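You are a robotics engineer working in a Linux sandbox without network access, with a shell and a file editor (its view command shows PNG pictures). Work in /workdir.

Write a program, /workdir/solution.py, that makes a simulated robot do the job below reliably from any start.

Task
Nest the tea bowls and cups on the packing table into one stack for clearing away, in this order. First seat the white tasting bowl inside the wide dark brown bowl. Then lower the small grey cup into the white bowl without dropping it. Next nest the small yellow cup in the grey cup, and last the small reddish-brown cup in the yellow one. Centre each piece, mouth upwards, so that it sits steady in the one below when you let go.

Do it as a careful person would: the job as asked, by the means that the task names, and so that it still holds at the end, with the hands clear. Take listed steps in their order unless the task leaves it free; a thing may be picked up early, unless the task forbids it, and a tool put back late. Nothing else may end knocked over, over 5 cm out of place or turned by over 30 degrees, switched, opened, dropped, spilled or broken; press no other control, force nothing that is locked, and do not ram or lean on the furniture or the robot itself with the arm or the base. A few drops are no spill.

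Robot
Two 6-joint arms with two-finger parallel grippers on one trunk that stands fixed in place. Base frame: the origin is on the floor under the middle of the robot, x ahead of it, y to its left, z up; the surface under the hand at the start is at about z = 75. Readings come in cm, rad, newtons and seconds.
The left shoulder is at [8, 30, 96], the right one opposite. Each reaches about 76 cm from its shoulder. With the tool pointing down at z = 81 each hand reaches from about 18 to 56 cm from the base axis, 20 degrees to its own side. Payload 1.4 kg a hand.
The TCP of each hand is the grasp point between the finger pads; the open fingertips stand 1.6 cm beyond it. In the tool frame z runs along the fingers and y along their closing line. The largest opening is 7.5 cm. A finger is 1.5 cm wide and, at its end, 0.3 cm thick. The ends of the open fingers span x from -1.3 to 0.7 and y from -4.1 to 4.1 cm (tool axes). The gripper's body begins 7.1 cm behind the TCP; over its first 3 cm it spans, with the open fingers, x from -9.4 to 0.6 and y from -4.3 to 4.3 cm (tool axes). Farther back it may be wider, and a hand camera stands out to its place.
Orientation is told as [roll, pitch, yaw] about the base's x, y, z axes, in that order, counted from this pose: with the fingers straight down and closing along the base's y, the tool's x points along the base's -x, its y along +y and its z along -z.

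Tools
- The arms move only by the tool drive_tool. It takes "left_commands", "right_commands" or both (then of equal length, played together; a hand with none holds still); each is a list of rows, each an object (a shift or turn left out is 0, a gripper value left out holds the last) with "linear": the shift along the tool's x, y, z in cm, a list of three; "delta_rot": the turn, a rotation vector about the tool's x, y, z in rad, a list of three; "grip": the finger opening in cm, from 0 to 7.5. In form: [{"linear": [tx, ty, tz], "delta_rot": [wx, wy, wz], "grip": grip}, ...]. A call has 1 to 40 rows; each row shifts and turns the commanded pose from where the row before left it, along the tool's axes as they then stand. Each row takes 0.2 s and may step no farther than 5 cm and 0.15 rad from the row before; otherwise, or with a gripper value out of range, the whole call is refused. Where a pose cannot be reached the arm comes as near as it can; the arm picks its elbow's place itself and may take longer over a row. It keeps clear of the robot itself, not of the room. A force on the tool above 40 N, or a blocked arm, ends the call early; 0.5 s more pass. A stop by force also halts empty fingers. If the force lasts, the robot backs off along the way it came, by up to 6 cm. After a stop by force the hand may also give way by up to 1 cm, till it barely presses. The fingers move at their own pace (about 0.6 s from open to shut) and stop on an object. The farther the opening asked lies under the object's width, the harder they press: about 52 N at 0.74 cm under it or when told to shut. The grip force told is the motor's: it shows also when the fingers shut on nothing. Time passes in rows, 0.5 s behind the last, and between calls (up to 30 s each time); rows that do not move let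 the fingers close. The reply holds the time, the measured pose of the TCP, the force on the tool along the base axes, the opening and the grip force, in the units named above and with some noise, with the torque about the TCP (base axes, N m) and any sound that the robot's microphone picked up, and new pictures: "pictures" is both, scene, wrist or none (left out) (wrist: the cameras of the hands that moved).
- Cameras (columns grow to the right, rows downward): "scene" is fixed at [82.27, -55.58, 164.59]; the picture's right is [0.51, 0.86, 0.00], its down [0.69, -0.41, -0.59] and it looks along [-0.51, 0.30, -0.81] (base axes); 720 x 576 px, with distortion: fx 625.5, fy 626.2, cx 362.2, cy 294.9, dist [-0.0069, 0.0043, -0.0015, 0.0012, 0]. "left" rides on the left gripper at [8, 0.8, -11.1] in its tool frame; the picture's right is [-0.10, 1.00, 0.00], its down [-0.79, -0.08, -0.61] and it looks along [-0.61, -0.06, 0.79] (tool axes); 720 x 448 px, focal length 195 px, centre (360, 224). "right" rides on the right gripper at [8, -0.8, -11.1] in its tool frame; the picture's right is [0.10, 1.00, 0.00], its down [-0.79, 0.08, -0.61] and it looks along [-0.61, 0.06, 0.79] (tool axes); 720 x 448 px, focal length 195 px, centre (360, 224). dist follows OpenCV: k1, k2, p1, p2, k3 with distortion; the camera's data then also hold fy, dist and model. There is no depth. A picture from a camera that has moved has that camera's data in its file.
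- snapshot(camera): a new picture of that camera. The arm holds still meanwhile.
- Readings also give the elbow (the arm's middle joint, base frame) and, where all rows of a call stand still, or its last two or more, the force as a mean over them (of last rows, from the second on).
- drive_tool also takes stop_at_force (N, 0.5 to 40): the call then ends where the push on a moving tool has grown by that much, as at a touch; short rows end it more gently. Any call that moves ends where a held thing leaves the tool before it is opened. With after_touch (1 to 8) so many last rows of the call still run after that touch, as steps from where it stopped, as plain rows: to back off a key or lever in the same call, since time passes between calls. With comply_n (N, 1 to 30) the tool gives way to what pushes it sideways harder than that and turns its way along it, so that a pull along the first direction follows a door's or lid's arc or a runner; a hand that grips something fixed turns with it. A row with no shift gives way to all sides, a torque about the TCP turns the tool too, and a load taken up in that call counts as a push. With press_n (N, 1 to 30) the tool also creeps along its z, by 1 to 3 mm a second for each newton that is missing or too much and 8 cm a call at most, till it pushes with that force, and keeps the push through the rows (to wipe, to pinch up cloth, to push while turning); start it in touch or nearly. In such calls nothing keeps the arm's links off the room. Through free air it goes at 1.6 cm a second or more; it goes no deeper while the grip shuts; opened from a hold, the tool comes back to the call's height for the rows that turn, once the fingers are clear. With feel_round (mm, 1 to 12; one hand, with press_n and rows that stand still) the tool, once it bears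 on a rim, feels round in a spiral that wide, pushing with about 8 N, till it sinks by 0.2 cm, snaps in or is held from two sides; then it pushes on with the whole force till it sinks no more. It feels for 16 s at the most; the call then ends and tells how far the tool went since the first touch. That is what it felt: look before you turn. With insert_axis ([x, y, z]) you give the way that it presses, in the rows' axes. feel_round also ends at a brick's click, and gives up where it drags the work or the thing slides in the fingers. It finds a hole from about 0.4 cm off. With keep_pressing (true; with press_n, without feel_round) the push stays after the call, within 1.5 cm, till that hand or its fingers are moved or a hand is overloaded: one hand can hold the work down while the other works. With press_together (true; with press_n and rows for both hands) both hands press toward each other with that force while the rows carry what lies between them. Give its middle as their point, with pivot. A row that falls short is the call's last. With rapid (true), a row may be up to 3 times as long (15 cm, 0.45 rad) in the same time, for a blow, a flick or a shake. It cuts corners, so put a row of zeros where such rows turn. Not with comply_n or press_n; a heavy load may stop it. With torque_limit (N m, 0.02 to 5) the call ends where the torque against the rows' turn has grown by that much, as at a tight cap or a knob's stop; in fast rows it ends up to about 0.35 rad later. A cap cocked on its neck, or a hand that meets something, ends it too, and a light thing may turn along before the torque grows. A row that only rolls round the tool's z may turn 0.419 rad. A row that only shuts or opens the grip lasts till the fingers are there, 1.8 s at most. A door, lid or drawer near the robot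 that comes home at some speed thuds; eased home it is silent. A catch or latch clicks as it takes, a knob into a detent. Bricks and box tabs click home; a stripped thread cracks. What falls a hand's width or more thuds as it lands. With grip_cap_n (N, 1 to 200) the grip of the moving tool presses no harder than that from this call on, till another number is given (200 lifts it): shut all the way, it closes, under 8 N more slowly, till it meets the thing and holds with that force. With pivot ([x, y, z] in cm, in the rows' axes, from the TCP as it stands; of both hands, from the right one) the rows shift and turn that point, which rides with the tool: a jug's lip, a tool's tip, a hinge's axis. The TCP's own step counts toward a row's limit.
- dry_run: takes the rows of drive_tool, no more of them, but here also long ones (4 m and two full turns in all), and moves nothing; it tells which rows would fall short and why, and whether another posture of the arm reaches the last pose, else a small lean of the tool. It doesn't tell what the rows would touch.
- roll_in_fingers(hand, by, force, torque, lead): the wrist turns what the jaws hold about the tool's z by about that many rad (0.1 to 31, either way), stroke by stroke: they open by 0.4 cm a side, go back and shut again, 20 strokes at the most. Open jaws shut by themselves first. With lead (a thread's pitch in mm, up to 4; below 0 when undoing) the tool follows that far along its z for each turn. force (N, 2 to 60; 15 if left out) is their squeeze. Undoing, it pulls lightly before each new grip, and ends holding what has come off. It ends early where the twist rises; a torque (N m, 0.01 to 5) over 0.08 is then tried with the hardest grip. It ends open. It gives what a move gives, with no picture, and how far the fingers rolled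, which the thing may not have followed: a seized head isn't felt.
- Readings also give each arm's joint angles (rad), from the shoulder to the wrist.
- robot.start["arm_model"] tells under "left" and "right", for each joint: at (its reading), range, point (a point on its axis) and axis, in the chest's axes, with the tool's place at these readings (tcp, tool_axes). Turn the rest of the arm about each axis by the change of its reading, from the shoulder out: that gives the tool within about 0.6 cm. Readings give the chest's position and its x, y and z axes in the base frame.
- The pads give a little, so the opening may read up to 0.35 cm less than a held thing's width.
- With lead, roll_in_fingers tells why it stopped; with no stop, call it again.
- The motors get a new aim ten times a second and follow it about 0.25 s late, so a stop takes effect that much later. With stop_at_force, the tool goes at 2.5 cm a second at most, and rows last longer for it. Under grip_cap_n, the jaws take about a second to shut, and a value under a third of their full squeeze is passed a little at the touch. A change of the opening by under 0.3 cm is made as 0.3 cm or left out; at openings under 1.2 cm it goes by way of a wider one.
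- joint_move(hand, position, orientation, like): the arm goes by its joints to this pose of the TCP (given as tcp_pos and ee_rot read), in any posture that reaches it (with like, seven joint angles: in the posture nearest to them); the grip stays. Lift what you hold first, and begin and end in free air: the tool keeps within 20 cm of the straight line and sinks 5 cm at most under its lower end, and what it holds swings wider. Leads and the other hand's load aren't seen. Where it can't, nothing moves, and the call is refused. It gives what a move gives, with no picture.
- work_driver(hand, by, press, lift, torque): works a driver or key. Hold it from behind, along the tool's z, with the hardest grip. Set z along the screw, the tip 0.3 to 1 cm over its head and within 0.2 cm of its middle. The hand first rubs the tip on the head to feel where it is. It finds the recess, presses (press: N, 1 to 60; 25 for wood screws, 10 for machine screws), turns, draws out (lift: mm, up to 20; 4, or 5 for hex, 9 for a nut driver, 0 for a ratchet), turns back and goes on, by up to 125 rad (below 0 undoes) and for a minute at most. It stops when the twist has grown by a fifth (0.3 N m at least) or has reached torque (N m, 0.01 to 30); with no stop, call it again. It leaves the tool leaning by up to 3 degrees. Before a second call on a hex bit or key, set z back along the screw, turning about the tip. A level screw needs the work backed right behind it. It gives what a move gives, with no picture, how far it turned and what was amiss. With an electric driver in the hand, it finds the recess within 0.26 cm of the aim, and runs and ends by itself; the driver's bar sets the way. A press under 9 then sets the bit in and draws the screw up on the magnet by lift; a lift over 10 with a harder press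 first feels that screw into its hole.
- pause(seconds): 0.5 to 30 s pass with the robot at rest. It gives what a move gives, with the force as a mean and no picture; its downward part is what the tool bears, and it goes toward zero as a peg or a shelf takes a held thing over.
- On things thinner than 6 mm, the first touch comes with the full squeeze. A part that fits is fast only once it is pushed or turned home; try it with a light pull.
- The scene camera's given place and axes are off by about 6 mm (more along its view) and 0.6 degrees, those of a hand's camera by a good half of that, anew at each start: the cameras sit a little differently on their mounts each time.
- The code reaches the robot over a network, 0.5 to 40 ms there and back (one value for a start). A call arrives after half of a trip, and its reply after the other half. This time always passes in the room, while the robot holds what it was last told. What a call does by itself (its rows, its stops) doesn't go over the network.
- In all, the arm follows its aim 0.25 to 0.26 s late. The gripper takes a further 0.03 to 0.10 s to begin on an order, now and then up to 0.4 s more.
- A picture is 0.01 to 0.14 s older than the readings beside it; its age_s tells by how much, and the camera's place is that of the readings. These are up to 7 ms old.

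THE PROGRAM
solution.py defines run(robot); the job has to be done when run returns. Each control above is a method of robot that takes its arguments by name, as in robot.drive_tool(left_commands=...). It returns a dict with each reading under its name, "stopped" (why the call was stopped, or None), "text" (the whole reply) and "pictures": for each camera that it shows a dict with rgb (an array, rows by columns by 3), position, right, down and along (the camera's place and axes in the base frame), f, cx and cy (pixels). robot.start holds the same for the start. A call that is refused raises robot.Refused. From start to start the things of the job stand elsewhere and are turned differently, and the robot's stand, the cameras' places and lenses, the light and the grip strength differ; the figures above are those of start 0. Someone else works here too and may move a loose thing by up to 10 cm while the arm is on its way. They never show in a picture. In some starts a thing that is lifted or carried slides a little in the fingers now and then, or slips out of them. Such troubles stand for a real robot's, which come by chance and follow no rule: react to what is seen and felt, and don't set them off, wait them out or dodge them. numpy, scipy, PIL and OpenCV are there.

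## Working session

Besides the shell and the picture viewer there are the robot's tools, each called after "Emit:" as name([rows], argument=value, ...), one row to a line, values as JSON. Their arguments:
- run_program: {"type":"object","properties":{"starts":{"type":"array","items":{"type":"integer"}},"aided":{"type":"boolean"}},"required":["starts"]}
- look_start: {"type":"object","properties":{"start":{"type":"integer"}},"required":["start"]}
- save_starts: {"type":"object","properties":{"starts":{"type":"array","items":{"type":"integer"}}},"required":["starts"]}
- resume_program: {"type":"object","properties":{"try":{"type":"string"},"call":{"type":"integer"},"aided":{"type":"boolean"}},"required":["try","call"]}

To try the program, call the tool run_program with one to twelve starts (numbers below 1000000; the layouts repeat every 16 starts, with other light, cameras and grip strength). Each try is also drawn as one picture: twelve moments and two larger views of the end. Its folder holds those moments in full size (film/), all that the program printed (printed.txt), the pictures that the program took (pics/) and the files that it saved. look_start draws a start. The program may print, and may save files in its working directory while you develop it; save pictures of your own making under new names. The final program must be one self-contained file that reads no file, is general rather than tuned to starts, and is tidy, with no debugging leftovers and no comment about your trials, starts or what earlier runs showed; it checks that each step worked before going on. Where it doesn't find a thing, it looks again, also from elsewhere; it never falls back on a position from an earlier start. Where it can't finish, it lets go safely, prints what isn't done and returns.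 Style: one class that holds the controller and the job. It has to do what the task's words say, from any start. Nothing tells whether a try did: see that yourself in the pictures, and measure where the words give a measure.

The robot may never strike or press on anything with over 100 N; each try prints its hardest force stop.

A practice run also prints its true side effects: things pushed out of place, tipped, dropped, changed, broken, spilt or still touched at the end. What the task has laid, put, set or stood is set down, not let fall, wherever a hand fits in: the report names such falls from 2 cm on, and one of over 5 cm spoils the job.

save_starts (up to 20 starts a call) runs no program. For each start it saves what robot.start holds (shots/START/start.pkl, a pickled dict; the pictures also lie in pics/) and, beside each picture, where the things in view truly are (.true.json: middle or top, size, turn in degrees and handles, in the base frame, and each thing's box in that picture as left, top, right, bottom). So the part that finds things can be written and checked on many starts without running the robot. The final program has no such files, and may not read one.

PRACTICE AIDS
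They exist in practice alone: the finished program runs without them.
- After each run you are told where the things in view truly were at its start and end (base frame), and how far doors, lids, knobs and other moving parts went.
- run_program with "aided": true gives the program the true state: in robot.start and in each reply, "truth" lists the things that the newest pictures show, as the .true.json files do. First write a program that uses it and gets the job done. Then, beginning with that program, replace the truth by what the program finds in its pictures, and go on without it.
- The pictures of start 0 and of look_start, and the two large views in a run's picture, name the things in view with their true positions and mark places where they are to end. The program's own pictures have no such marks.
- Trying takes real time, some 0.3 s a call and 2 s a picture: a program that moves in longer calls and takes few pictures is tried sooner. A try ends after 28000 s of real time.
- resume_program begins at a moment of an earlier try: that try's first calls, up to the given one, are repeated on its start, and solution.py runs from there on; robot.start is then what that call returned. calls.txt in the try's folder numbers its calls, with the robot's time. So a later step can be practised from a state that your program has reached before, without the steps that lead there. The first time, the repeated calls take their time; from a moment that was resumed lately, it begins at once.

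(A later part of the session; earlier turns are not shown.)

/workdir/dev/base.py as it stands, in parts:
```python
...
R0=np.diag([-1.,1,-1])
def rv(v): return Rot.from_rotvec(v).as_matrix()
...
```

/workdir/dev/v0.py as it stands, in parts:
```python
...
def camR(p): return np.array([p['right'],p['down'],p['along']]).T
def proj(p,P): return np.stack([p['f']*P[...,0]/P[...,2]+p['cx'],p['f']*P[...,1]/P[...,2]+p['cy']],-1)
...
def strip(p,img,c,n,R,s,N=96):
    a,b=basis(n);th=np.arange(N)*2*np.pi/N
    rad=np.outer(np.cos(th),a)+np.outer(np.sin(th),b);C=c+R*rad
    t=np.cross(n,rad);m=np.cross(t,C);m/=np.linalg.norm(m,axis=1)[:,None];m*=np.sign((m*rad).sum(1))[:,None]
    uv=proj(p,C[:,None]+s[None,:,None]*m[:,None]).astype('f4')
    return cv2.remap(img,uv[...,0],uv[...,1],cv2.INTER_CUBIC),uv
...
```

View /workdir/tmp/a.png

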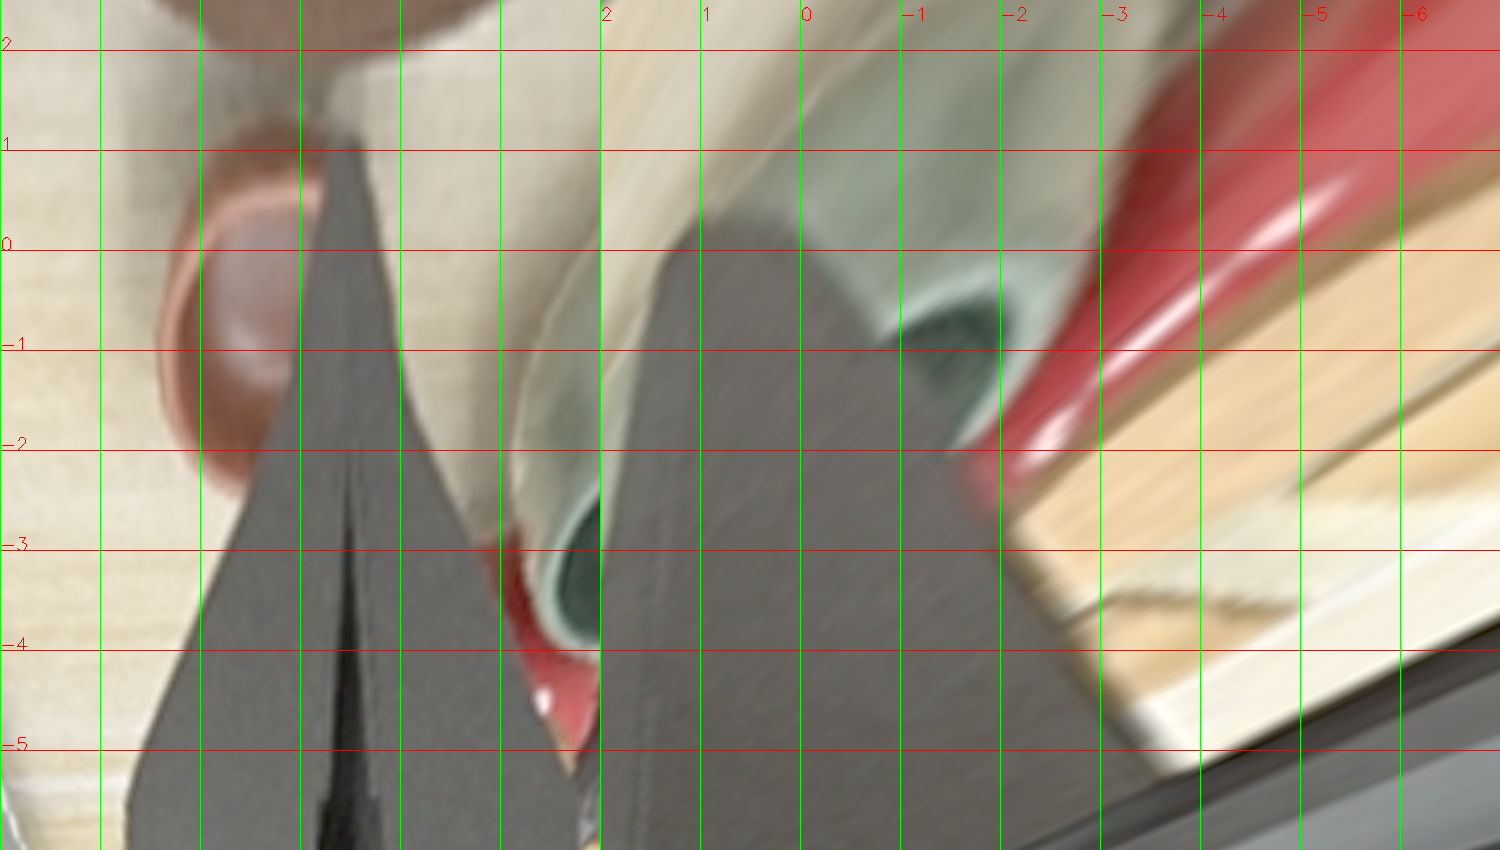

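```bash
cd /workdir; cat > dev/v1.py <<'E'
import sys;sys.path.insert(0,'dev')
from v0 import *
import json
G={'tasting bowl':(3.75,.3),'slop bowl':(6.75,.25),'tea cup':(2.78,.22)}
def rims(truth):
    return [(t['name'],np.array(t['centre'])+[0,0,t['size'][2]/2-G[t['name']][1]]) for t in truth if t['name'] in G]
def feat(rgb):
    lab=cv2.cvtColor(rgb.astype('f4')/255,cv2.COLOR_RGB2Lab);lab[...,1:]*=2;return lab
def score(p,lab,R,t,rs,w):
    tot=0
    for name,c in rs:
        cc=R.T@(c-t)
        if cc[2]<6 or abs(cc[0]/cc[2])>1.5: continue
        Rm,rho=G[name];px=cc[2]/p['f']
        s=np.array([-rho-w*px,-rho+w*px,rho-w*px,rho+w*px])
        v,uv=strip(p,lab,cc,R[2],Rm,s,64)
        ok=(uv[:,1,0]>2)&(uv[:,1,0]<717)&(uv[:,1,1]>2)&(uv[:,1,1]<290)
        o=np.linalg.norm(v[:,3]-v[:,2],axis=1);i=np.maximum(v[:,1,0]-v[:,0,0],0)
        tot+=((np.tanh(o/25)+np.tanh(i/25))*ok).sum()
    return tot
def fit(p,rs):
    lab0=feat(p['rgb']);Rc=camR(p);t=p['position'];x=np.zeros(6)
    piv=t+14*p['along']
    def pose(x):
        D=rv(x[:3]/15);return D@Rc,piv+x[3:]+D@(t-piv)
    rng=np.random.default_rng(0)
    lab=cv2.GaussianBlur(lab0,(0,0),1.2)
    X=rng.normal(size=(1500,6))*[.6,.6,.6,.5,.5,.5]
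    sc=np.array([score(p,lab,*pose(x),rs,2) for x in X]);best=None
    for x in X[np.argsort(-sc)[:4]]:
        for l,w in ((lab,2),(cv2.GaussianBlur(lab0,(0,0),.6),1)):
            r=minimize(lambda x:-score(p,l,*pose(x),rs,w),x,method='Powell',options={'xtol':1e-2,'ftol':1e-4});x=r.x
        if best is None or r.fun<best.fun:best=r
    return best.x,pose(best.x),-best.fun
if __name__=='__main__':
  for run in sys.argv[1:]:
    L=pickle.load(open(run+'/log.pkl','rb'));out=[];T=L[0][1]['truth'];res=[]
    for tag,r,cp,cR in L:
        if 'right_tcp_pos' in r: last=r
        if 'right' in r.get('pictures',{}) and tag not in('grip5','grip2.5','grip0'):
            p=r['pictures']['right'];rs=rims(r['truth']);x,(R,t),sc=fit(p,rs)
            Rr=Rot.from_euler('xyz',last['right_ee_rot']).as_matrix()@R0
            w=x[:3]/15
            print(f'{tag:8s}',np.array(last['right_tcp_pos']),'rot',np.degrees(w),'tool',np.degrees(Rr.T@w),'dp',x[3:],round(sc),np.array(last['right_joint angles']))
            im=p['rgb'][...,::-1].copy();res.append((p,R,t,rs,last))
            for name,c in rs:
                v,uv=strip(p,im,R.T@(c-t),R[2],G[name][0],np.array([G[name][1]]),48)
                for u in uv[:,0]:
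                    if 0<u[0]<719 and 0<u[1]<447: im[int(u[1]+.5),int(u[0]+.5)]=(255,0,255)
            out.append(im[:300])
    pickle.dump(res,open(run+'/fits.pkl','wb'))
    out+=[out[0]*0]*(len(out)%2)
    cv2.imwrite('tmp/a.png',np.vstack([np.hstack(out[k:k+2]) for k in range(0,min(12,len(out)),2)]))
E
time python3 dev/v1.py runs/003_start16 runs/002_start0
```

```text
start    [ 29.95 -43.88 100.38] rot [ 1.59  0.98 -0.07] tool [-1.59  0.99  0.07] dp [ 0.28  0.63 -0.  ] 301 [-0.45  0.17  0.    1.55  1.42  1.57 -0.45]
side0    [ 36.   -11.91  95.11] rot [-0.03  2.25 -0.32] tool [0.03 2.24 0.33] dp [0.15 0.05 0.44] 350 [0.48 0.46 0.   1.38 1.31 1.57 0.48]
white    [35.14 -8.13 89.3 ] rot [-1.18  2.34 -0.22] tool [-0.03  2.62  0.23] dp [-0.05 -0.02  0.26] 158 [0.62 0.56 0.   1.45 1.13 1.57 0.14]
white    [35.51 -7.84 84.77] rot [-0.65  1.82 -0.23] tool [-0.27  1.91  0.24] dp [-0.14 -0.13  0.13] 141 [0.62 0.62 0.   1.54 0.97 1.57 0.14]
white    [ 31.67 -10.04  83.96] rot [-1.82 -3.97  4.61] tool [ 3.53 -2.63 -4.58] dp [-0.4  -0.54 -0.86] 84 [0.64 0.5  0.   1.78 0.88 1.57 0.15]
white    [33.5  -9.   85.44] rot [-0.35  1.54  0.02] tool [-0.39  1.52  0.17] dp [-0.26 -0.25 -0.23] 129 [0.66 0.19 0.   2.15 0.39 1.63 0.16]
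brown    [ 38.89 -37.31  88.86] rot [1.3  1.57 0.07] tool [-0.74  1.9  -0.06] dp [0.35 0.54 0.13] 337 [-0.23  0.46  0.    1.62  1.06  1.57  0.09]
brown    [ 39.17 -37.34  87.84] rot [1.3  1.68 0.04] tool [-0.7   2.   -0.03] dp [0.29 0.5  0.14] 340 [-0.23  0.47  0.    1.64  1.02  1.57  0.09]
brown    [ 35.16 -36.17  87.22] rot [ 1.4   1.49 -0.03] tool [-0.87  1.85  0.02] dp [0.28 0.31 0.11] 196 [-0.22  0.35  0.    1.84  0.95  1.57  0.09]
brown    [ 37.   -36.73  88.69] rot [1.5  1.73 0.4 ] tool [-0.95  2.12  0.  ] dp [ 0.04  0.29 -0.16] 288 [-0.21  0.03  0.    2.19  0.51  1.61  0.11]
yellow   [ 42.01 -50.    89.04] rot [1.85 0.14 0.38] tool [-1.54  1.1  -0.12] dp [ 0.32  0.66 -0.44] 296 [-0.51  0.58  0.    1.41  0.97  1.58  0.05]
yellow   [ 42.25 -50.26  83.22] rot [ 1.98  0.94 -0.14] tool [-1.14  1.84  0.35] dp [ 0.37  0.84 -0.15] 156 [-0.51  0.65  0.    1.53  0.77  1.58  0.05]
yellow   [ 38.56 -48.04  82.39] rot [3.05 0.69 2.1 ] tool [-2.53  2.19 -1.72] dp [ 0.31  0.03 -0.34] 157 [-0.51  0.54  0.    1.76  0.68  1.58  0.05]
yellow   [ 40.2  -48.97  83.87] rot [ 2.69 -0.28  4.3 ] tool [-3.95  1.21 -2.95] dp [-0.25  0.14 -0.42] 178 [-0.5   0.38  0.    1.97  0.38  1.59  0.05]
red      [ 51.51 -38.42  89.2 ] rot [ 1.36  2.41 -0.39] tool [-0.61  2.68  0.51] dp [ 0.17  0.38 -0.04] 283 [-0.19  0.81  0.    1.02  1.13  1.58  0.08]
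red      [ 51.75 -38.45  83.43] rot [ 1.23  2.29 -0.4 ] tool [-0.51  2.53  0.51] dp [ 0.03  0.39 -0.01] 232 [-0.19  0.85  0.    1.18  0.93  1.58  0.08]
start    [ 30.34 -47.53 100.37] rot [ 2.26  0.75 -0.5 ] tool [-2.26  0.77  0.48] dp [ 0.2  -0.44 -0.35] 303 [-0.54  0.25  0.    1.45  1.44  1.58 -0.54]
grip7.5  [ 44.89 -42.13  91.91] rot [ 1.66  1.14 -0.86] tool [-1.67  1.14  0.85] dp [-0.16 -0.62 -0.08] 398 [-0.27  0.74  0.    1.06  1.35  1.57 -0.27]
y88      [ 45.91 -53.77  88.37] rot [ 1.53  1.75 -0.98] tool [-1.52  1.77  0.98] dp [-0.04 -0.12  0.15] 291 [-0.49  1.06  0.    0.62  1.46  1.58 -0.49]
y82      [ 46.13 -53.88  82.31] rot [ 1.42  1.53 -0.97] tool [-1.42  1.54  0.97] dp [-0.19 -0.09  0.11] 196 [-0.49  1.07  0.    0.83  1.23  1.58 -0.49]
y82      [ 48.72 -54.41  82.77] rot [ 3.22  4.58 -1.11] tool [-3.2  4.6  1.1] dp [-1.49  0.33 -1.3 ] 214 [-0.48  1.31  0.    0.35  1.46  1.58 -0.48]
b        [ 41.89 -40.99  84.96] rot [ 0.07  1.98 -2.53] tool [-0.1   1.98  2.53] dp [ 0.02 -0.03  0.05] 222 [-0.27  0.66  0.    1.48  1.02  1.57 -0.27]
w        [ 38.55 -11.71  87.51] rot [-0.35  2.49 -1.  ] tool [0.34 2.48 1.02] dp [-0.08 -0.87  0.25] 240 [0.46 0.59 0.   1.48 1.07 1.57 0.45]
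w        [ 38.88 -11.59  81.21] rot [-18.17  -2.04  -5.98] tool [18.24 -2.07  5.74] dp [-0.37 -0.42  0.62] 115 [0.46 0.68 0.   1.59 0.85 1.57 0.46]
w        [ 41.46 -11.65  81.49] rot [-0.05 -0.9  -1.02] tool [ 0.02 -0.89  1.02] dp [-0.83 -0.12 -0.04] 83 [0.43 0.8  0.   1.38 0.99 1.56 0.43]
g        [ 56.14 -20.68  85.76] rot [ 0.86  1.47 -1.08] tool [-1.46 -0.75  1.16] dp [ 0.42 -0.61 -0.16] 159 [ 0.27  1.03  0.    0.78  1.24  1.59 -1.29]
g        [ 56.21 -20.35  85.62] rot [-3.34  3.59 -0.84] tool [ 3.62 -3.36  0.58] dp [-0.29  0.75 -0.09] 140 [0.1  0.93 0.   0.98 1.14 1.57 1.66]
g        [ 58.76 -20.46  85.64] rot [-0.09  5.97 -2.94] tool [-0.11  5.91  3.05] dp [-0.53 -0.69 -0.23] 113 [0.18 1.2  0.   0.44 1.23 1.58 0.01]
real	1m35.931s
user	1m35.812s
sys	0m0.276s
```

View /workdir/tmp/a.png

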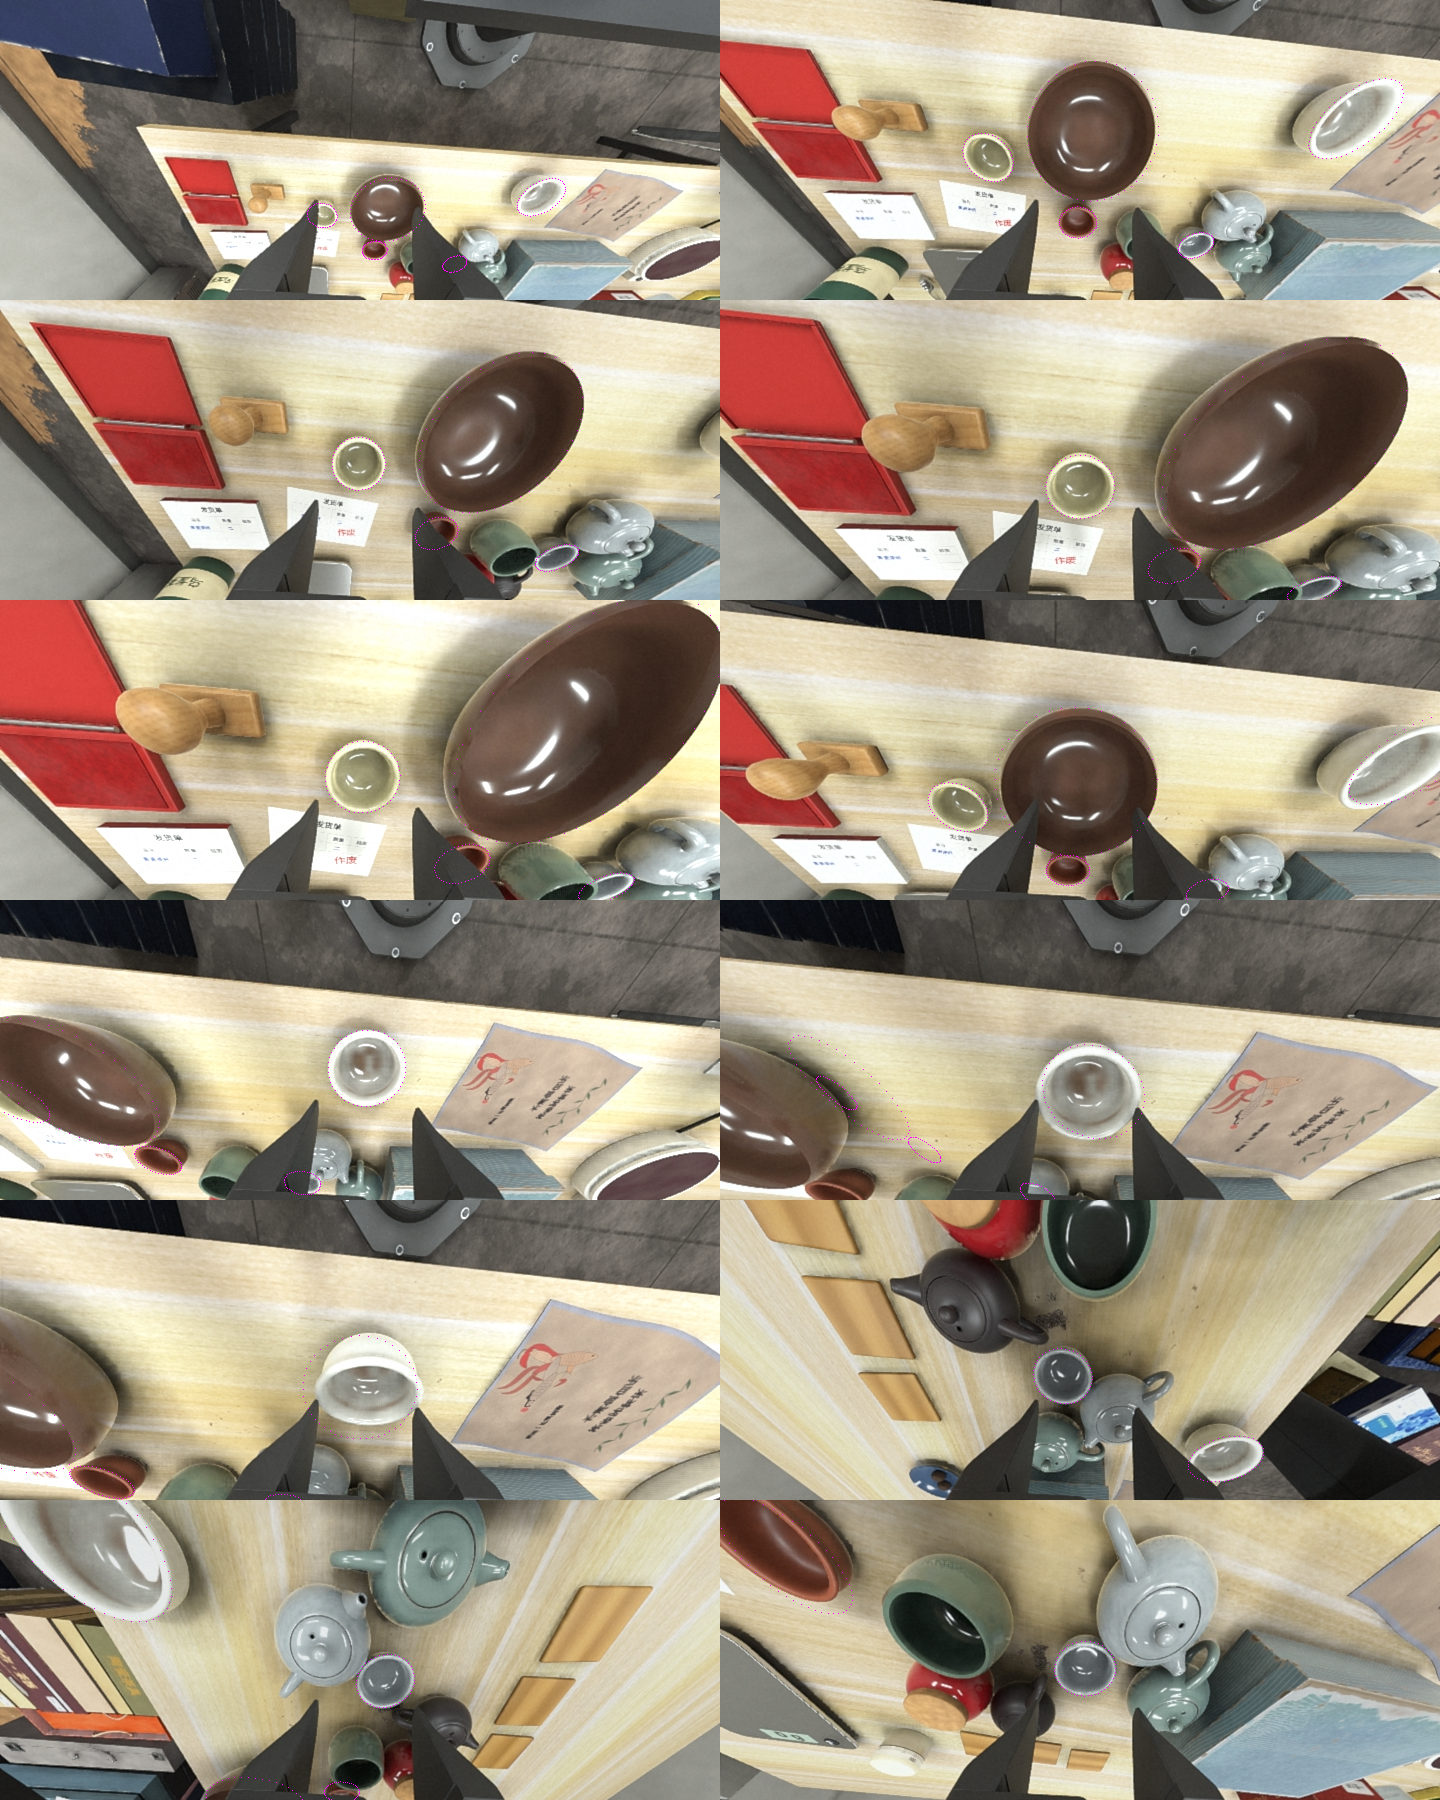

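```bash
cd /workdir; cat > dev/v2.py <<'E'
import sys;sys.path.insert(0,'dev')
from v1 import *
out=[]
for run,sel in (('runs/002_start0',[(1,1),(2,'c'),(3,'c'),(6,0),(9,'c')]),('runs/003_start16',[(2,0),(5,0),(7,1),(9,1),(10,'c'),(14,'c'),(15,'c')])):
    F=pickle.load(open(run+'/fits.pkl','rb'))
    for k,w in sel:
        p,R,t,rs,last=F[k]
        name,c=min([r for r in rs if (w=='c' and r[0]=='tea cup') or (w==0 and r[0]=='tasting bowl') or (w==1 and r[0]=='slop bowl')],key=lambda r:np.linalg.norm(r[1]-last['right_tcp_pos']))
        s=np.linspace(-1,1,101)
        v,uv=strip(p,p['rgb'][...,::-1].copy(),R.T@(c-t),R[2],G[name][0],s,700)
        v=v.transpose(1,0,2)[::-1].copy();v=cv2.resize(v,(700,202))
        for q in (-1,1): v[int(101+q*G[name][1]*101),::8]=(255,0,255)
        out.append(v)
cv2.imwrite('tmp/a.png',np.vstack([np.hstack(out[k:k+2]) for k in range(0,12,2)]))
E
python3 dev/v2.py
```

```text
(no output)
```

View /workdir/tmp/a.png

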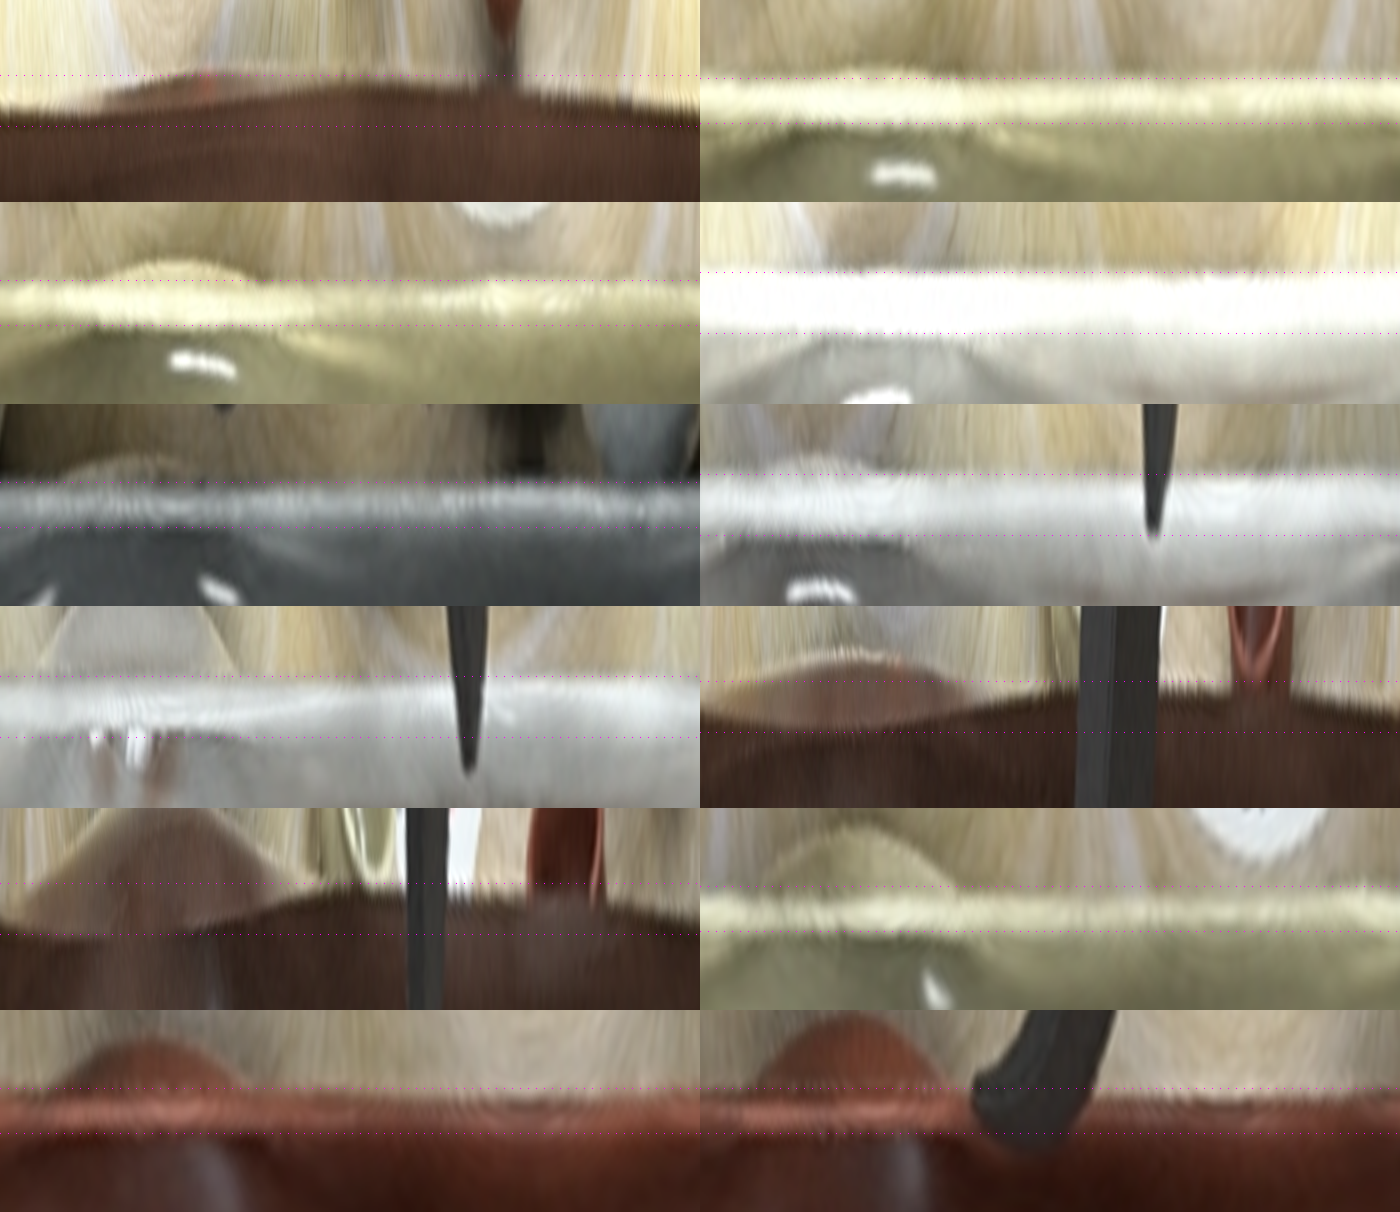

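Emit:
save_starts(starts=[20,21,22,23,24,25,26,27,28,29,30,31,32,33,34,35,36,37,38,39])

```text
shots/20: start.pkl, pics/000_scene.true.json, pics/000_right.true.json, pics/000_left.true.json
shots/21: start.pkl, pics/000_scene.true.json, pics/000_right.true.json, pics/000_left.true.json
shots/22: start.pkl, pics/000_scene.true.json, pics/000_right.true.json, pics/000_left.true.json
shots/23: start.pkl, pics/000_scene.true.json, pics/000_right.true.json, pics/000_left.true.json
shots/24: start.pkl, pics/000_scene.true.json, pics/000_right.true.json, pics/000_left.true.json
shots/25: start.pkl, pics/000_scene.true.json, pics/000_right.true.json, pics/000_left.true.json
shots/26: start.pkl, pics/000_scene.true.json, pics/000_right.true.json, pics/000_left.true.json
shots/27: start.pkl, pics/000_scene.true.json, pics/000_right.true.json, pics/000_left.true.json
shots/28: start.pkl, pics/000_scene.true.json, pics/000_right.true.json, pics/000_left.true.json
shots/29: start.pkl, pics/000_scene.true.json, pics/000_right.true.json, pics/000_left.true.json
shots/30: start.pkl, pics/000_scene.true.json, pics/000_right.true.json, pics/000_left.true.json
shots/31: start.pkl, pics/000_scene.true.json, pics/000_right.true.json, pics/000_left.true.json
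shots/32: start.pkl, pics/000_scene.true.json, pics/000_right.true.json, pics/000_left.true.json
shots/33: start.pkl, pics/000_scene.true.json, pics/000_right.true.json, pics/000_left.true.json
shots/34: start.pkl, pics/000_scene.true.json, pics/000_right.true.json, pics/000_left.true.json
shots/35: start.pkl, pics/000_scene.true.json, pics/000_right.true.json, pics/000_left.true.json
shots/36: start.pkl, pics/000_scene.true.json, pics/000_right.true.json, pics/000_left.true.json
shots/37: start.pkl, pics/000_scene.true.json, pics/000_right.true.json, pics/000_left.true.json
shots/38: start.pkl, pics/000_scene.true.json, pics/000_right.true.json, pics/000_left.true.json
shots/39: start.pkl, pics/000_scene.true.json, pics/000_right.true.json, pics/000_left.true.json
```

Emit:
save_starts(starts=[40,41,42,43,44,45,46,47,48,49,50,51,52,53,54,55,56,57,58,59])

```text
shots/40: start.pkl, pics/000_scene.true.json, pics/000_right.true.json, pics/000_left.true.json
shots/41: start.pkl, pics/000_scene.true.json, pics/000_right.true.json, pics/000_left.true.json
shots/42: start.pkl, pics/000_scene.true.json, pics/000_right.true.json, pics/000_left.true.json
shots/43: start.pkl, pics/000_scene.true.json, pics/000_right.true.json, pics/000_left.true.json
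shots/44: start.pkl, pics/000_scene.true.json, pics/000_right.true.json, pics/000_left.true.json
shots/45: start.pkl, pics/000_scene.true.json, pics/000_right.true.json, pics/000_left.true.json
shots/46: start.pkl, pics/000_scene.true.json, pics/000_right.true.json, pics/000_left.true.json
shots/47: start.pkl, pics/000_scene.true.json, pics/000_right.true.json, pics/000_left.true.json
shots/48: start.pkl, pics/000_scene.true.json, pics/000_right.true.json, pics/000_left.true.json
shots/49: start.pkl, pics/000_scene.true.json, pics/000_right.true.json, pics/000_left.true.json
shots/50: start.pkl, pics/000_scene.true.json, pics/000_right.true.json, pics/000_left.true.json
shots/51: start.pkl, pics/000_scene.true.json, pics/000_right.true.json, pics/000_left.true.json
shots/52: start.pkl, pics/000_scene.true.json, pics/000_right.true.json, pics/000_left.true.json
shots/53: start.pkl, pics/000_scene.true.json, pics/000_right.true.json, pics/000_left.true.json
shots/54: start.pkl, pics/000_scene.true.json, pics/000_right.true.json, pics/000_left.true.json
shots/55: start.pkl, pics/000_scene.true.json, pics/000_right.true.json, pics/000_left.true.json
shots/56: start.pkl, pics/000_scene.true.json, pics/000_right.true.json, pics/000_left.true.json
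shots/57: start.pkl, pics/000_scene.true.json, pics/000_right.true.json, pics/000_left.true.json
shots/58: start.pkl, pics/000_scene.true.json, pics/000_right.true.json, pics/000_left.true.json
shots/59: start.pkl, pics/000_scene.true.json, pics/000_right.true.json, pics/000_left.true.json
```

```bash
cd /workdir; cat > dev/fing.py <<'E'
import sys;sys.path.insert(0,'dev')
from v0 import *
from scipy.optimize import least_squares
def outline(sh,h,pc,Rc,p):
    # sh: x front at tip, front slope, t0, t slope, x back at tip, back slope, corner
    a,b,t0,t1,c,d=sh
    pts=[];nrm=[]
    for sg in (-1,1):
        u=np.linspace(.4,2.4,12)
        for P in (np.c_[a+b*u,sg*(h+t0+t1*u),1.6-u],np.c_[c-d*u,u*0+sg*h,1.6-u],np.c_[[a]*3,sg*(h+t0*np.array([.3,.5,.7])),[1.6]*3]):
            uv=proj(p,(P-pc)@Rc);t=uv[-1]-uv[0];t/=np.linalg.norm(t);n=np.array([t[1],-t[0]])
            mid=proj(p,(np.array([0,sg*(h+.1),.2])-pc)@Rc)
            if n@(uv.mean(0)-mid)<0:n=-n
            pts.append(uv);nrm.append(np.tile(n,(len(uv),1)))
    return np.vstack(pts),np.vstack(nrm)
def samp(im,uv): uv=uv.astype('f4');return cv2.remap(im,uv[...,0],uv[...,1],cv2.INTER_CUBIC)
D=[]
for i in range(60):
    s=pickle.load(open(f'shots/{i}/start.pkl','rb'));p=s['pictures']['right']
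    R=Rot.from_euler('xyz',s['right_ee_rot']).as_matrix()@R0
    D.append(dict(p=p,Rc=R.T@camR(p),pc=np.array([8.04,-.8,-11.08]),g=cv2.GaussianBlur(p['rgb'].max(2).astype('f4'),(0,0),.6),d=np.zeros(3)))
sh=np.array([.35,.1,.18,.16,-.8,.72])
for d in D:
    uv,n=outline(sh,3.75,d['pc'],d['Rc'],d['p']);best=[]
    for du in range(-12,13):
        for dv in range(-12,13):
            q=uv+[du,dv];v=samp(d['g'],np.stack([q+1.5*n,q-1.5*n],1));best.append((np.tanh((v[:,0]-v[:,1])/50).sum(),du,dv))
    b=max(best);d['d']=-d['Rc']@np.array([b[1],b[2],0])*14.5/194.6
for it in range(5):
    for d in D:
        uv,n=outline(sh,3.75,d['pc']+d['d'],d['Rc'],d['p']);s=np.arange(-3,3.01,.1)
        v=samp(d['g'],uv[:,None]+s[None,:,None]*n[:,None]);g=np.gradient(v,axis=1)*10
        k=g.argmax(1);d['e']=uv+s[k,None]*n;d['w']=(g.max(1)>20)*1.;d['n']=n
    def res(x):
        out=[];dd=x[6:].reshape(-1,3)
        for d,o in zip(D,dd):
            uv,_=outline(x[:6],3.75,d['pc']+o,d['Rc'],d['p']);out.append(((uv-d['e'])*d['n']).sum(1)*d['w'])
        return np.r_[np.concatenate(out),dd.mean(0)*100,dd.ravel()*.3,(x[1]-.1)*100]
    from scipy.sparse import lil_matrix
    r=least_squares(res,np.r_[sh,np.concatenate([d['d'] for d in D])],loss='soft_l1',f_scale=.3,max_nfev=6)
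    sh=r.x[:6]
    for d,o in zip(D,r.x[6:].reshape(-1,3)): d['d']=o
    print(sh,np.std(r.fun))
dd=np.array([d['d'] for d in D]);print(dd.std(0),abs(dd).max(0),dd[:5]);print(r.fun[:54*60].reshape(60,54).mean(0))
E
time python3 dev/fing.py
```

```text
[ 0.32  0.09  0.32  0.1  -0.58  0.8 ] 0.6755947868553157
[ 0.31  0.1   0.33  0.1  -0.54  0.81] 0.5587890170750606
[ 0.31  0.09  0.33  0.1  -0.53  0.82] 0.5232824755779207
[ 0.37  0.09  0.32  0.1  -0.53  0.82] 0.47466884920763525
[ 0.49  0.07  0.29  0.12 -0.53  0.81] 0.4041457228215563
[0.3  0.21 0.29] [0.65 0.53 0.69] [[ 0.25 -0.53 -0.06]
 [-0.14  0.2   0.44]
 [-0.27  0.3   0.11]
 [-0.16  0.07 -0.09]
 [-0.45  0.41 -0.02]]
[ 0.09  0.05 -0.   -0.03 -0.04 -0.06 -0.14 -0.15 -0.1  -0.04  0.02 -0.13 -0.16  0.05 -0.06 -0.09 -0.04 -0.09 -0.06 -0.13 -0.09  0.02  0.16  0.11  0.06 -0.06 -0.2  -0.15  0.01 -0.02 -0.04  0.02 -0.11
 -0.06 -0.04 -0.02  0.02  0.07  0.11  0.19  0.16  0.12  0.02 -0.04 -0.11 -0.23 -0.21 -0.09 -0.02 -0.03  0.07  0.22  0.03 -0.14]
real	1m50.293s
user	1m53.787s
sys	0m0.683s
```

```bash
cd /workdir; python3 - <<'E'
s=open('dev/fing.py').read()
a=s.index('    def res(x):');b=s.index('dd=np.array')
s=s[:a]+'''    n=len(D);H=np.zeros((6+3*n,)*2);gv=np.zeros(6+3*n);rr=[]
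    for j,d in enumerate(D):
        f=lambda x:((outline(x[:6],3.75,d['pc']+x[6:],d['Rc'],d['p'])[0]-d['e'])*d['n']).sum(1)
        x=np.r_[sh,d['d']];r=f(x);J=np.array([(f(x+1e-3*e)-r)/1e-3 for e in np.eye(9)]).T
        w=d['w']/(1+(r/.3)**2);ix=np.r_[0:6,6+3*j:9+3*j];H[np.ix_(ix,ix)]+=J.T@(J*w[:,None]);gv[ix]+=J.T@(w*r);rr.append(r)
    M=np.c_[np.zeros((3,6)),np.tile(np.eye(3),n)/n];x=np.r_[sh,np.concatenate([d['d'] for d in D])]
    H+=1e6*M.T@M;gv+=1e6*M.T@M@x;H[1,1]+=1e6;gv[1]+=1e6*(sh[1]-.08)
    x-=np.linalg.solve(H+1e-2*np.eye(len(H)),gv);sh=x[:6]
    for d,o in zip(D,x[6:].reshape(-1,3)): d['d']=o
    print(np.round(sh,3).tolist(),np.median(np.abs(rr)))
dd=np.array([d['d'] for d in D]);print(dd.std(0),abs(dd).max(0),dd[:5],(dd@D[0]['Rc']).std(0));print(np.median(rr,0))
ims=[]
for d in D[:12]:
    uv,n=outline(sh,3.75,d['pc']+d['d'],d['Rc'],d['p']);im=cv2.resize(d['p']['rgb'][185:245,285:445,::-1],None,fx=4,fy=4,interpolation=cv2.INTER_CUBIC)
    for u in uv: cv2.circle(im,(int((u[0]-285+.5)*4),int((u[1]-185+.5)*4)),1,(255,0,255))
    ims.append(im)
cv2.imwrite('tmp/a.png',np.vstack([np.hstack(ims[k:k+2]) for k in range(0,12,2)]))
'''
open('dev/fing.py','w').write(s.replace('range(5):','range(12):'))
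E
time python3 dev/fing.py
```

```text
[0.527, 0.08, 0.265, 0.132, -0.596, 0.772] 0.7000000000000053
[0.523, 0.08, 0.27, 0.119, -0.592, 0.783] 0.30000000000000404
[0.525, 0.08, 0.27, 0.116, -0.598, 0.783] 0.20000000000001303
[0.525, 0.08, 0.272, 0.113, -0.601, 0.782] 0.2000000000000065
[0.526, 0.08, 0.273, 0.111, -0.608, 0.782] 0.20000000000000337
[0.525, 0.08, 0.274, 0.111, -0.609, 0.782] 0.20000000000000356
[0.526, 0.08, 0.271, 0.111, -0.612, 0.782] 0.2000000000000008
[0.527, 0.08, 0.269, 0.111, -0.613, 0.781] 0.19999999999999976
[0.526, 0.08, 0.27, 0.111, -0.612, 0.783] 0.1999999999999993
[0.526, 0.08, 0.269, 0.111, -0.621, 0.778] 0.19999999999999565
[0.527, 0.08, 0.268, 0.111, -0.621, 0.779] 0.2000000000000015
[0.528, 0.08, 0.267, 0.11, -0.623, 0.78] 0.20000000000000168
[0.42 0.26 0.57] [2.27 1.21 3.83] [[ 0.24 -0.53  0.01]
 [-0.15  0.21  0.51]
 [-0.27  0.3   0.17]
 [-0.16  0.08 -0.02]
 [-0.44  0.42  0.08]] [0.25 0.21 0.68]
[ 0.1   0.    0.1   0.    0.    0.    0.   -0.1   0.    0.    0.   -0.1   0.    0.   -0.1  -0.1  -0.1  -0.15 -0.05 -0.15  0.    0.    0.2   0.3   0.   -0.1  -0.1   0.    0.   -0.1   0.    0.    0.
  0.    0.    0.05  0.05  0.2   0.15  0.2   0.15  0.1   0.    0.   -0.1  -0.1  -0.1  -0.1   0.    0.    0.05  0.1   0.   -0.05]
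real	0m7.134s
user	0m6.946s
sys	0m0.273s
```

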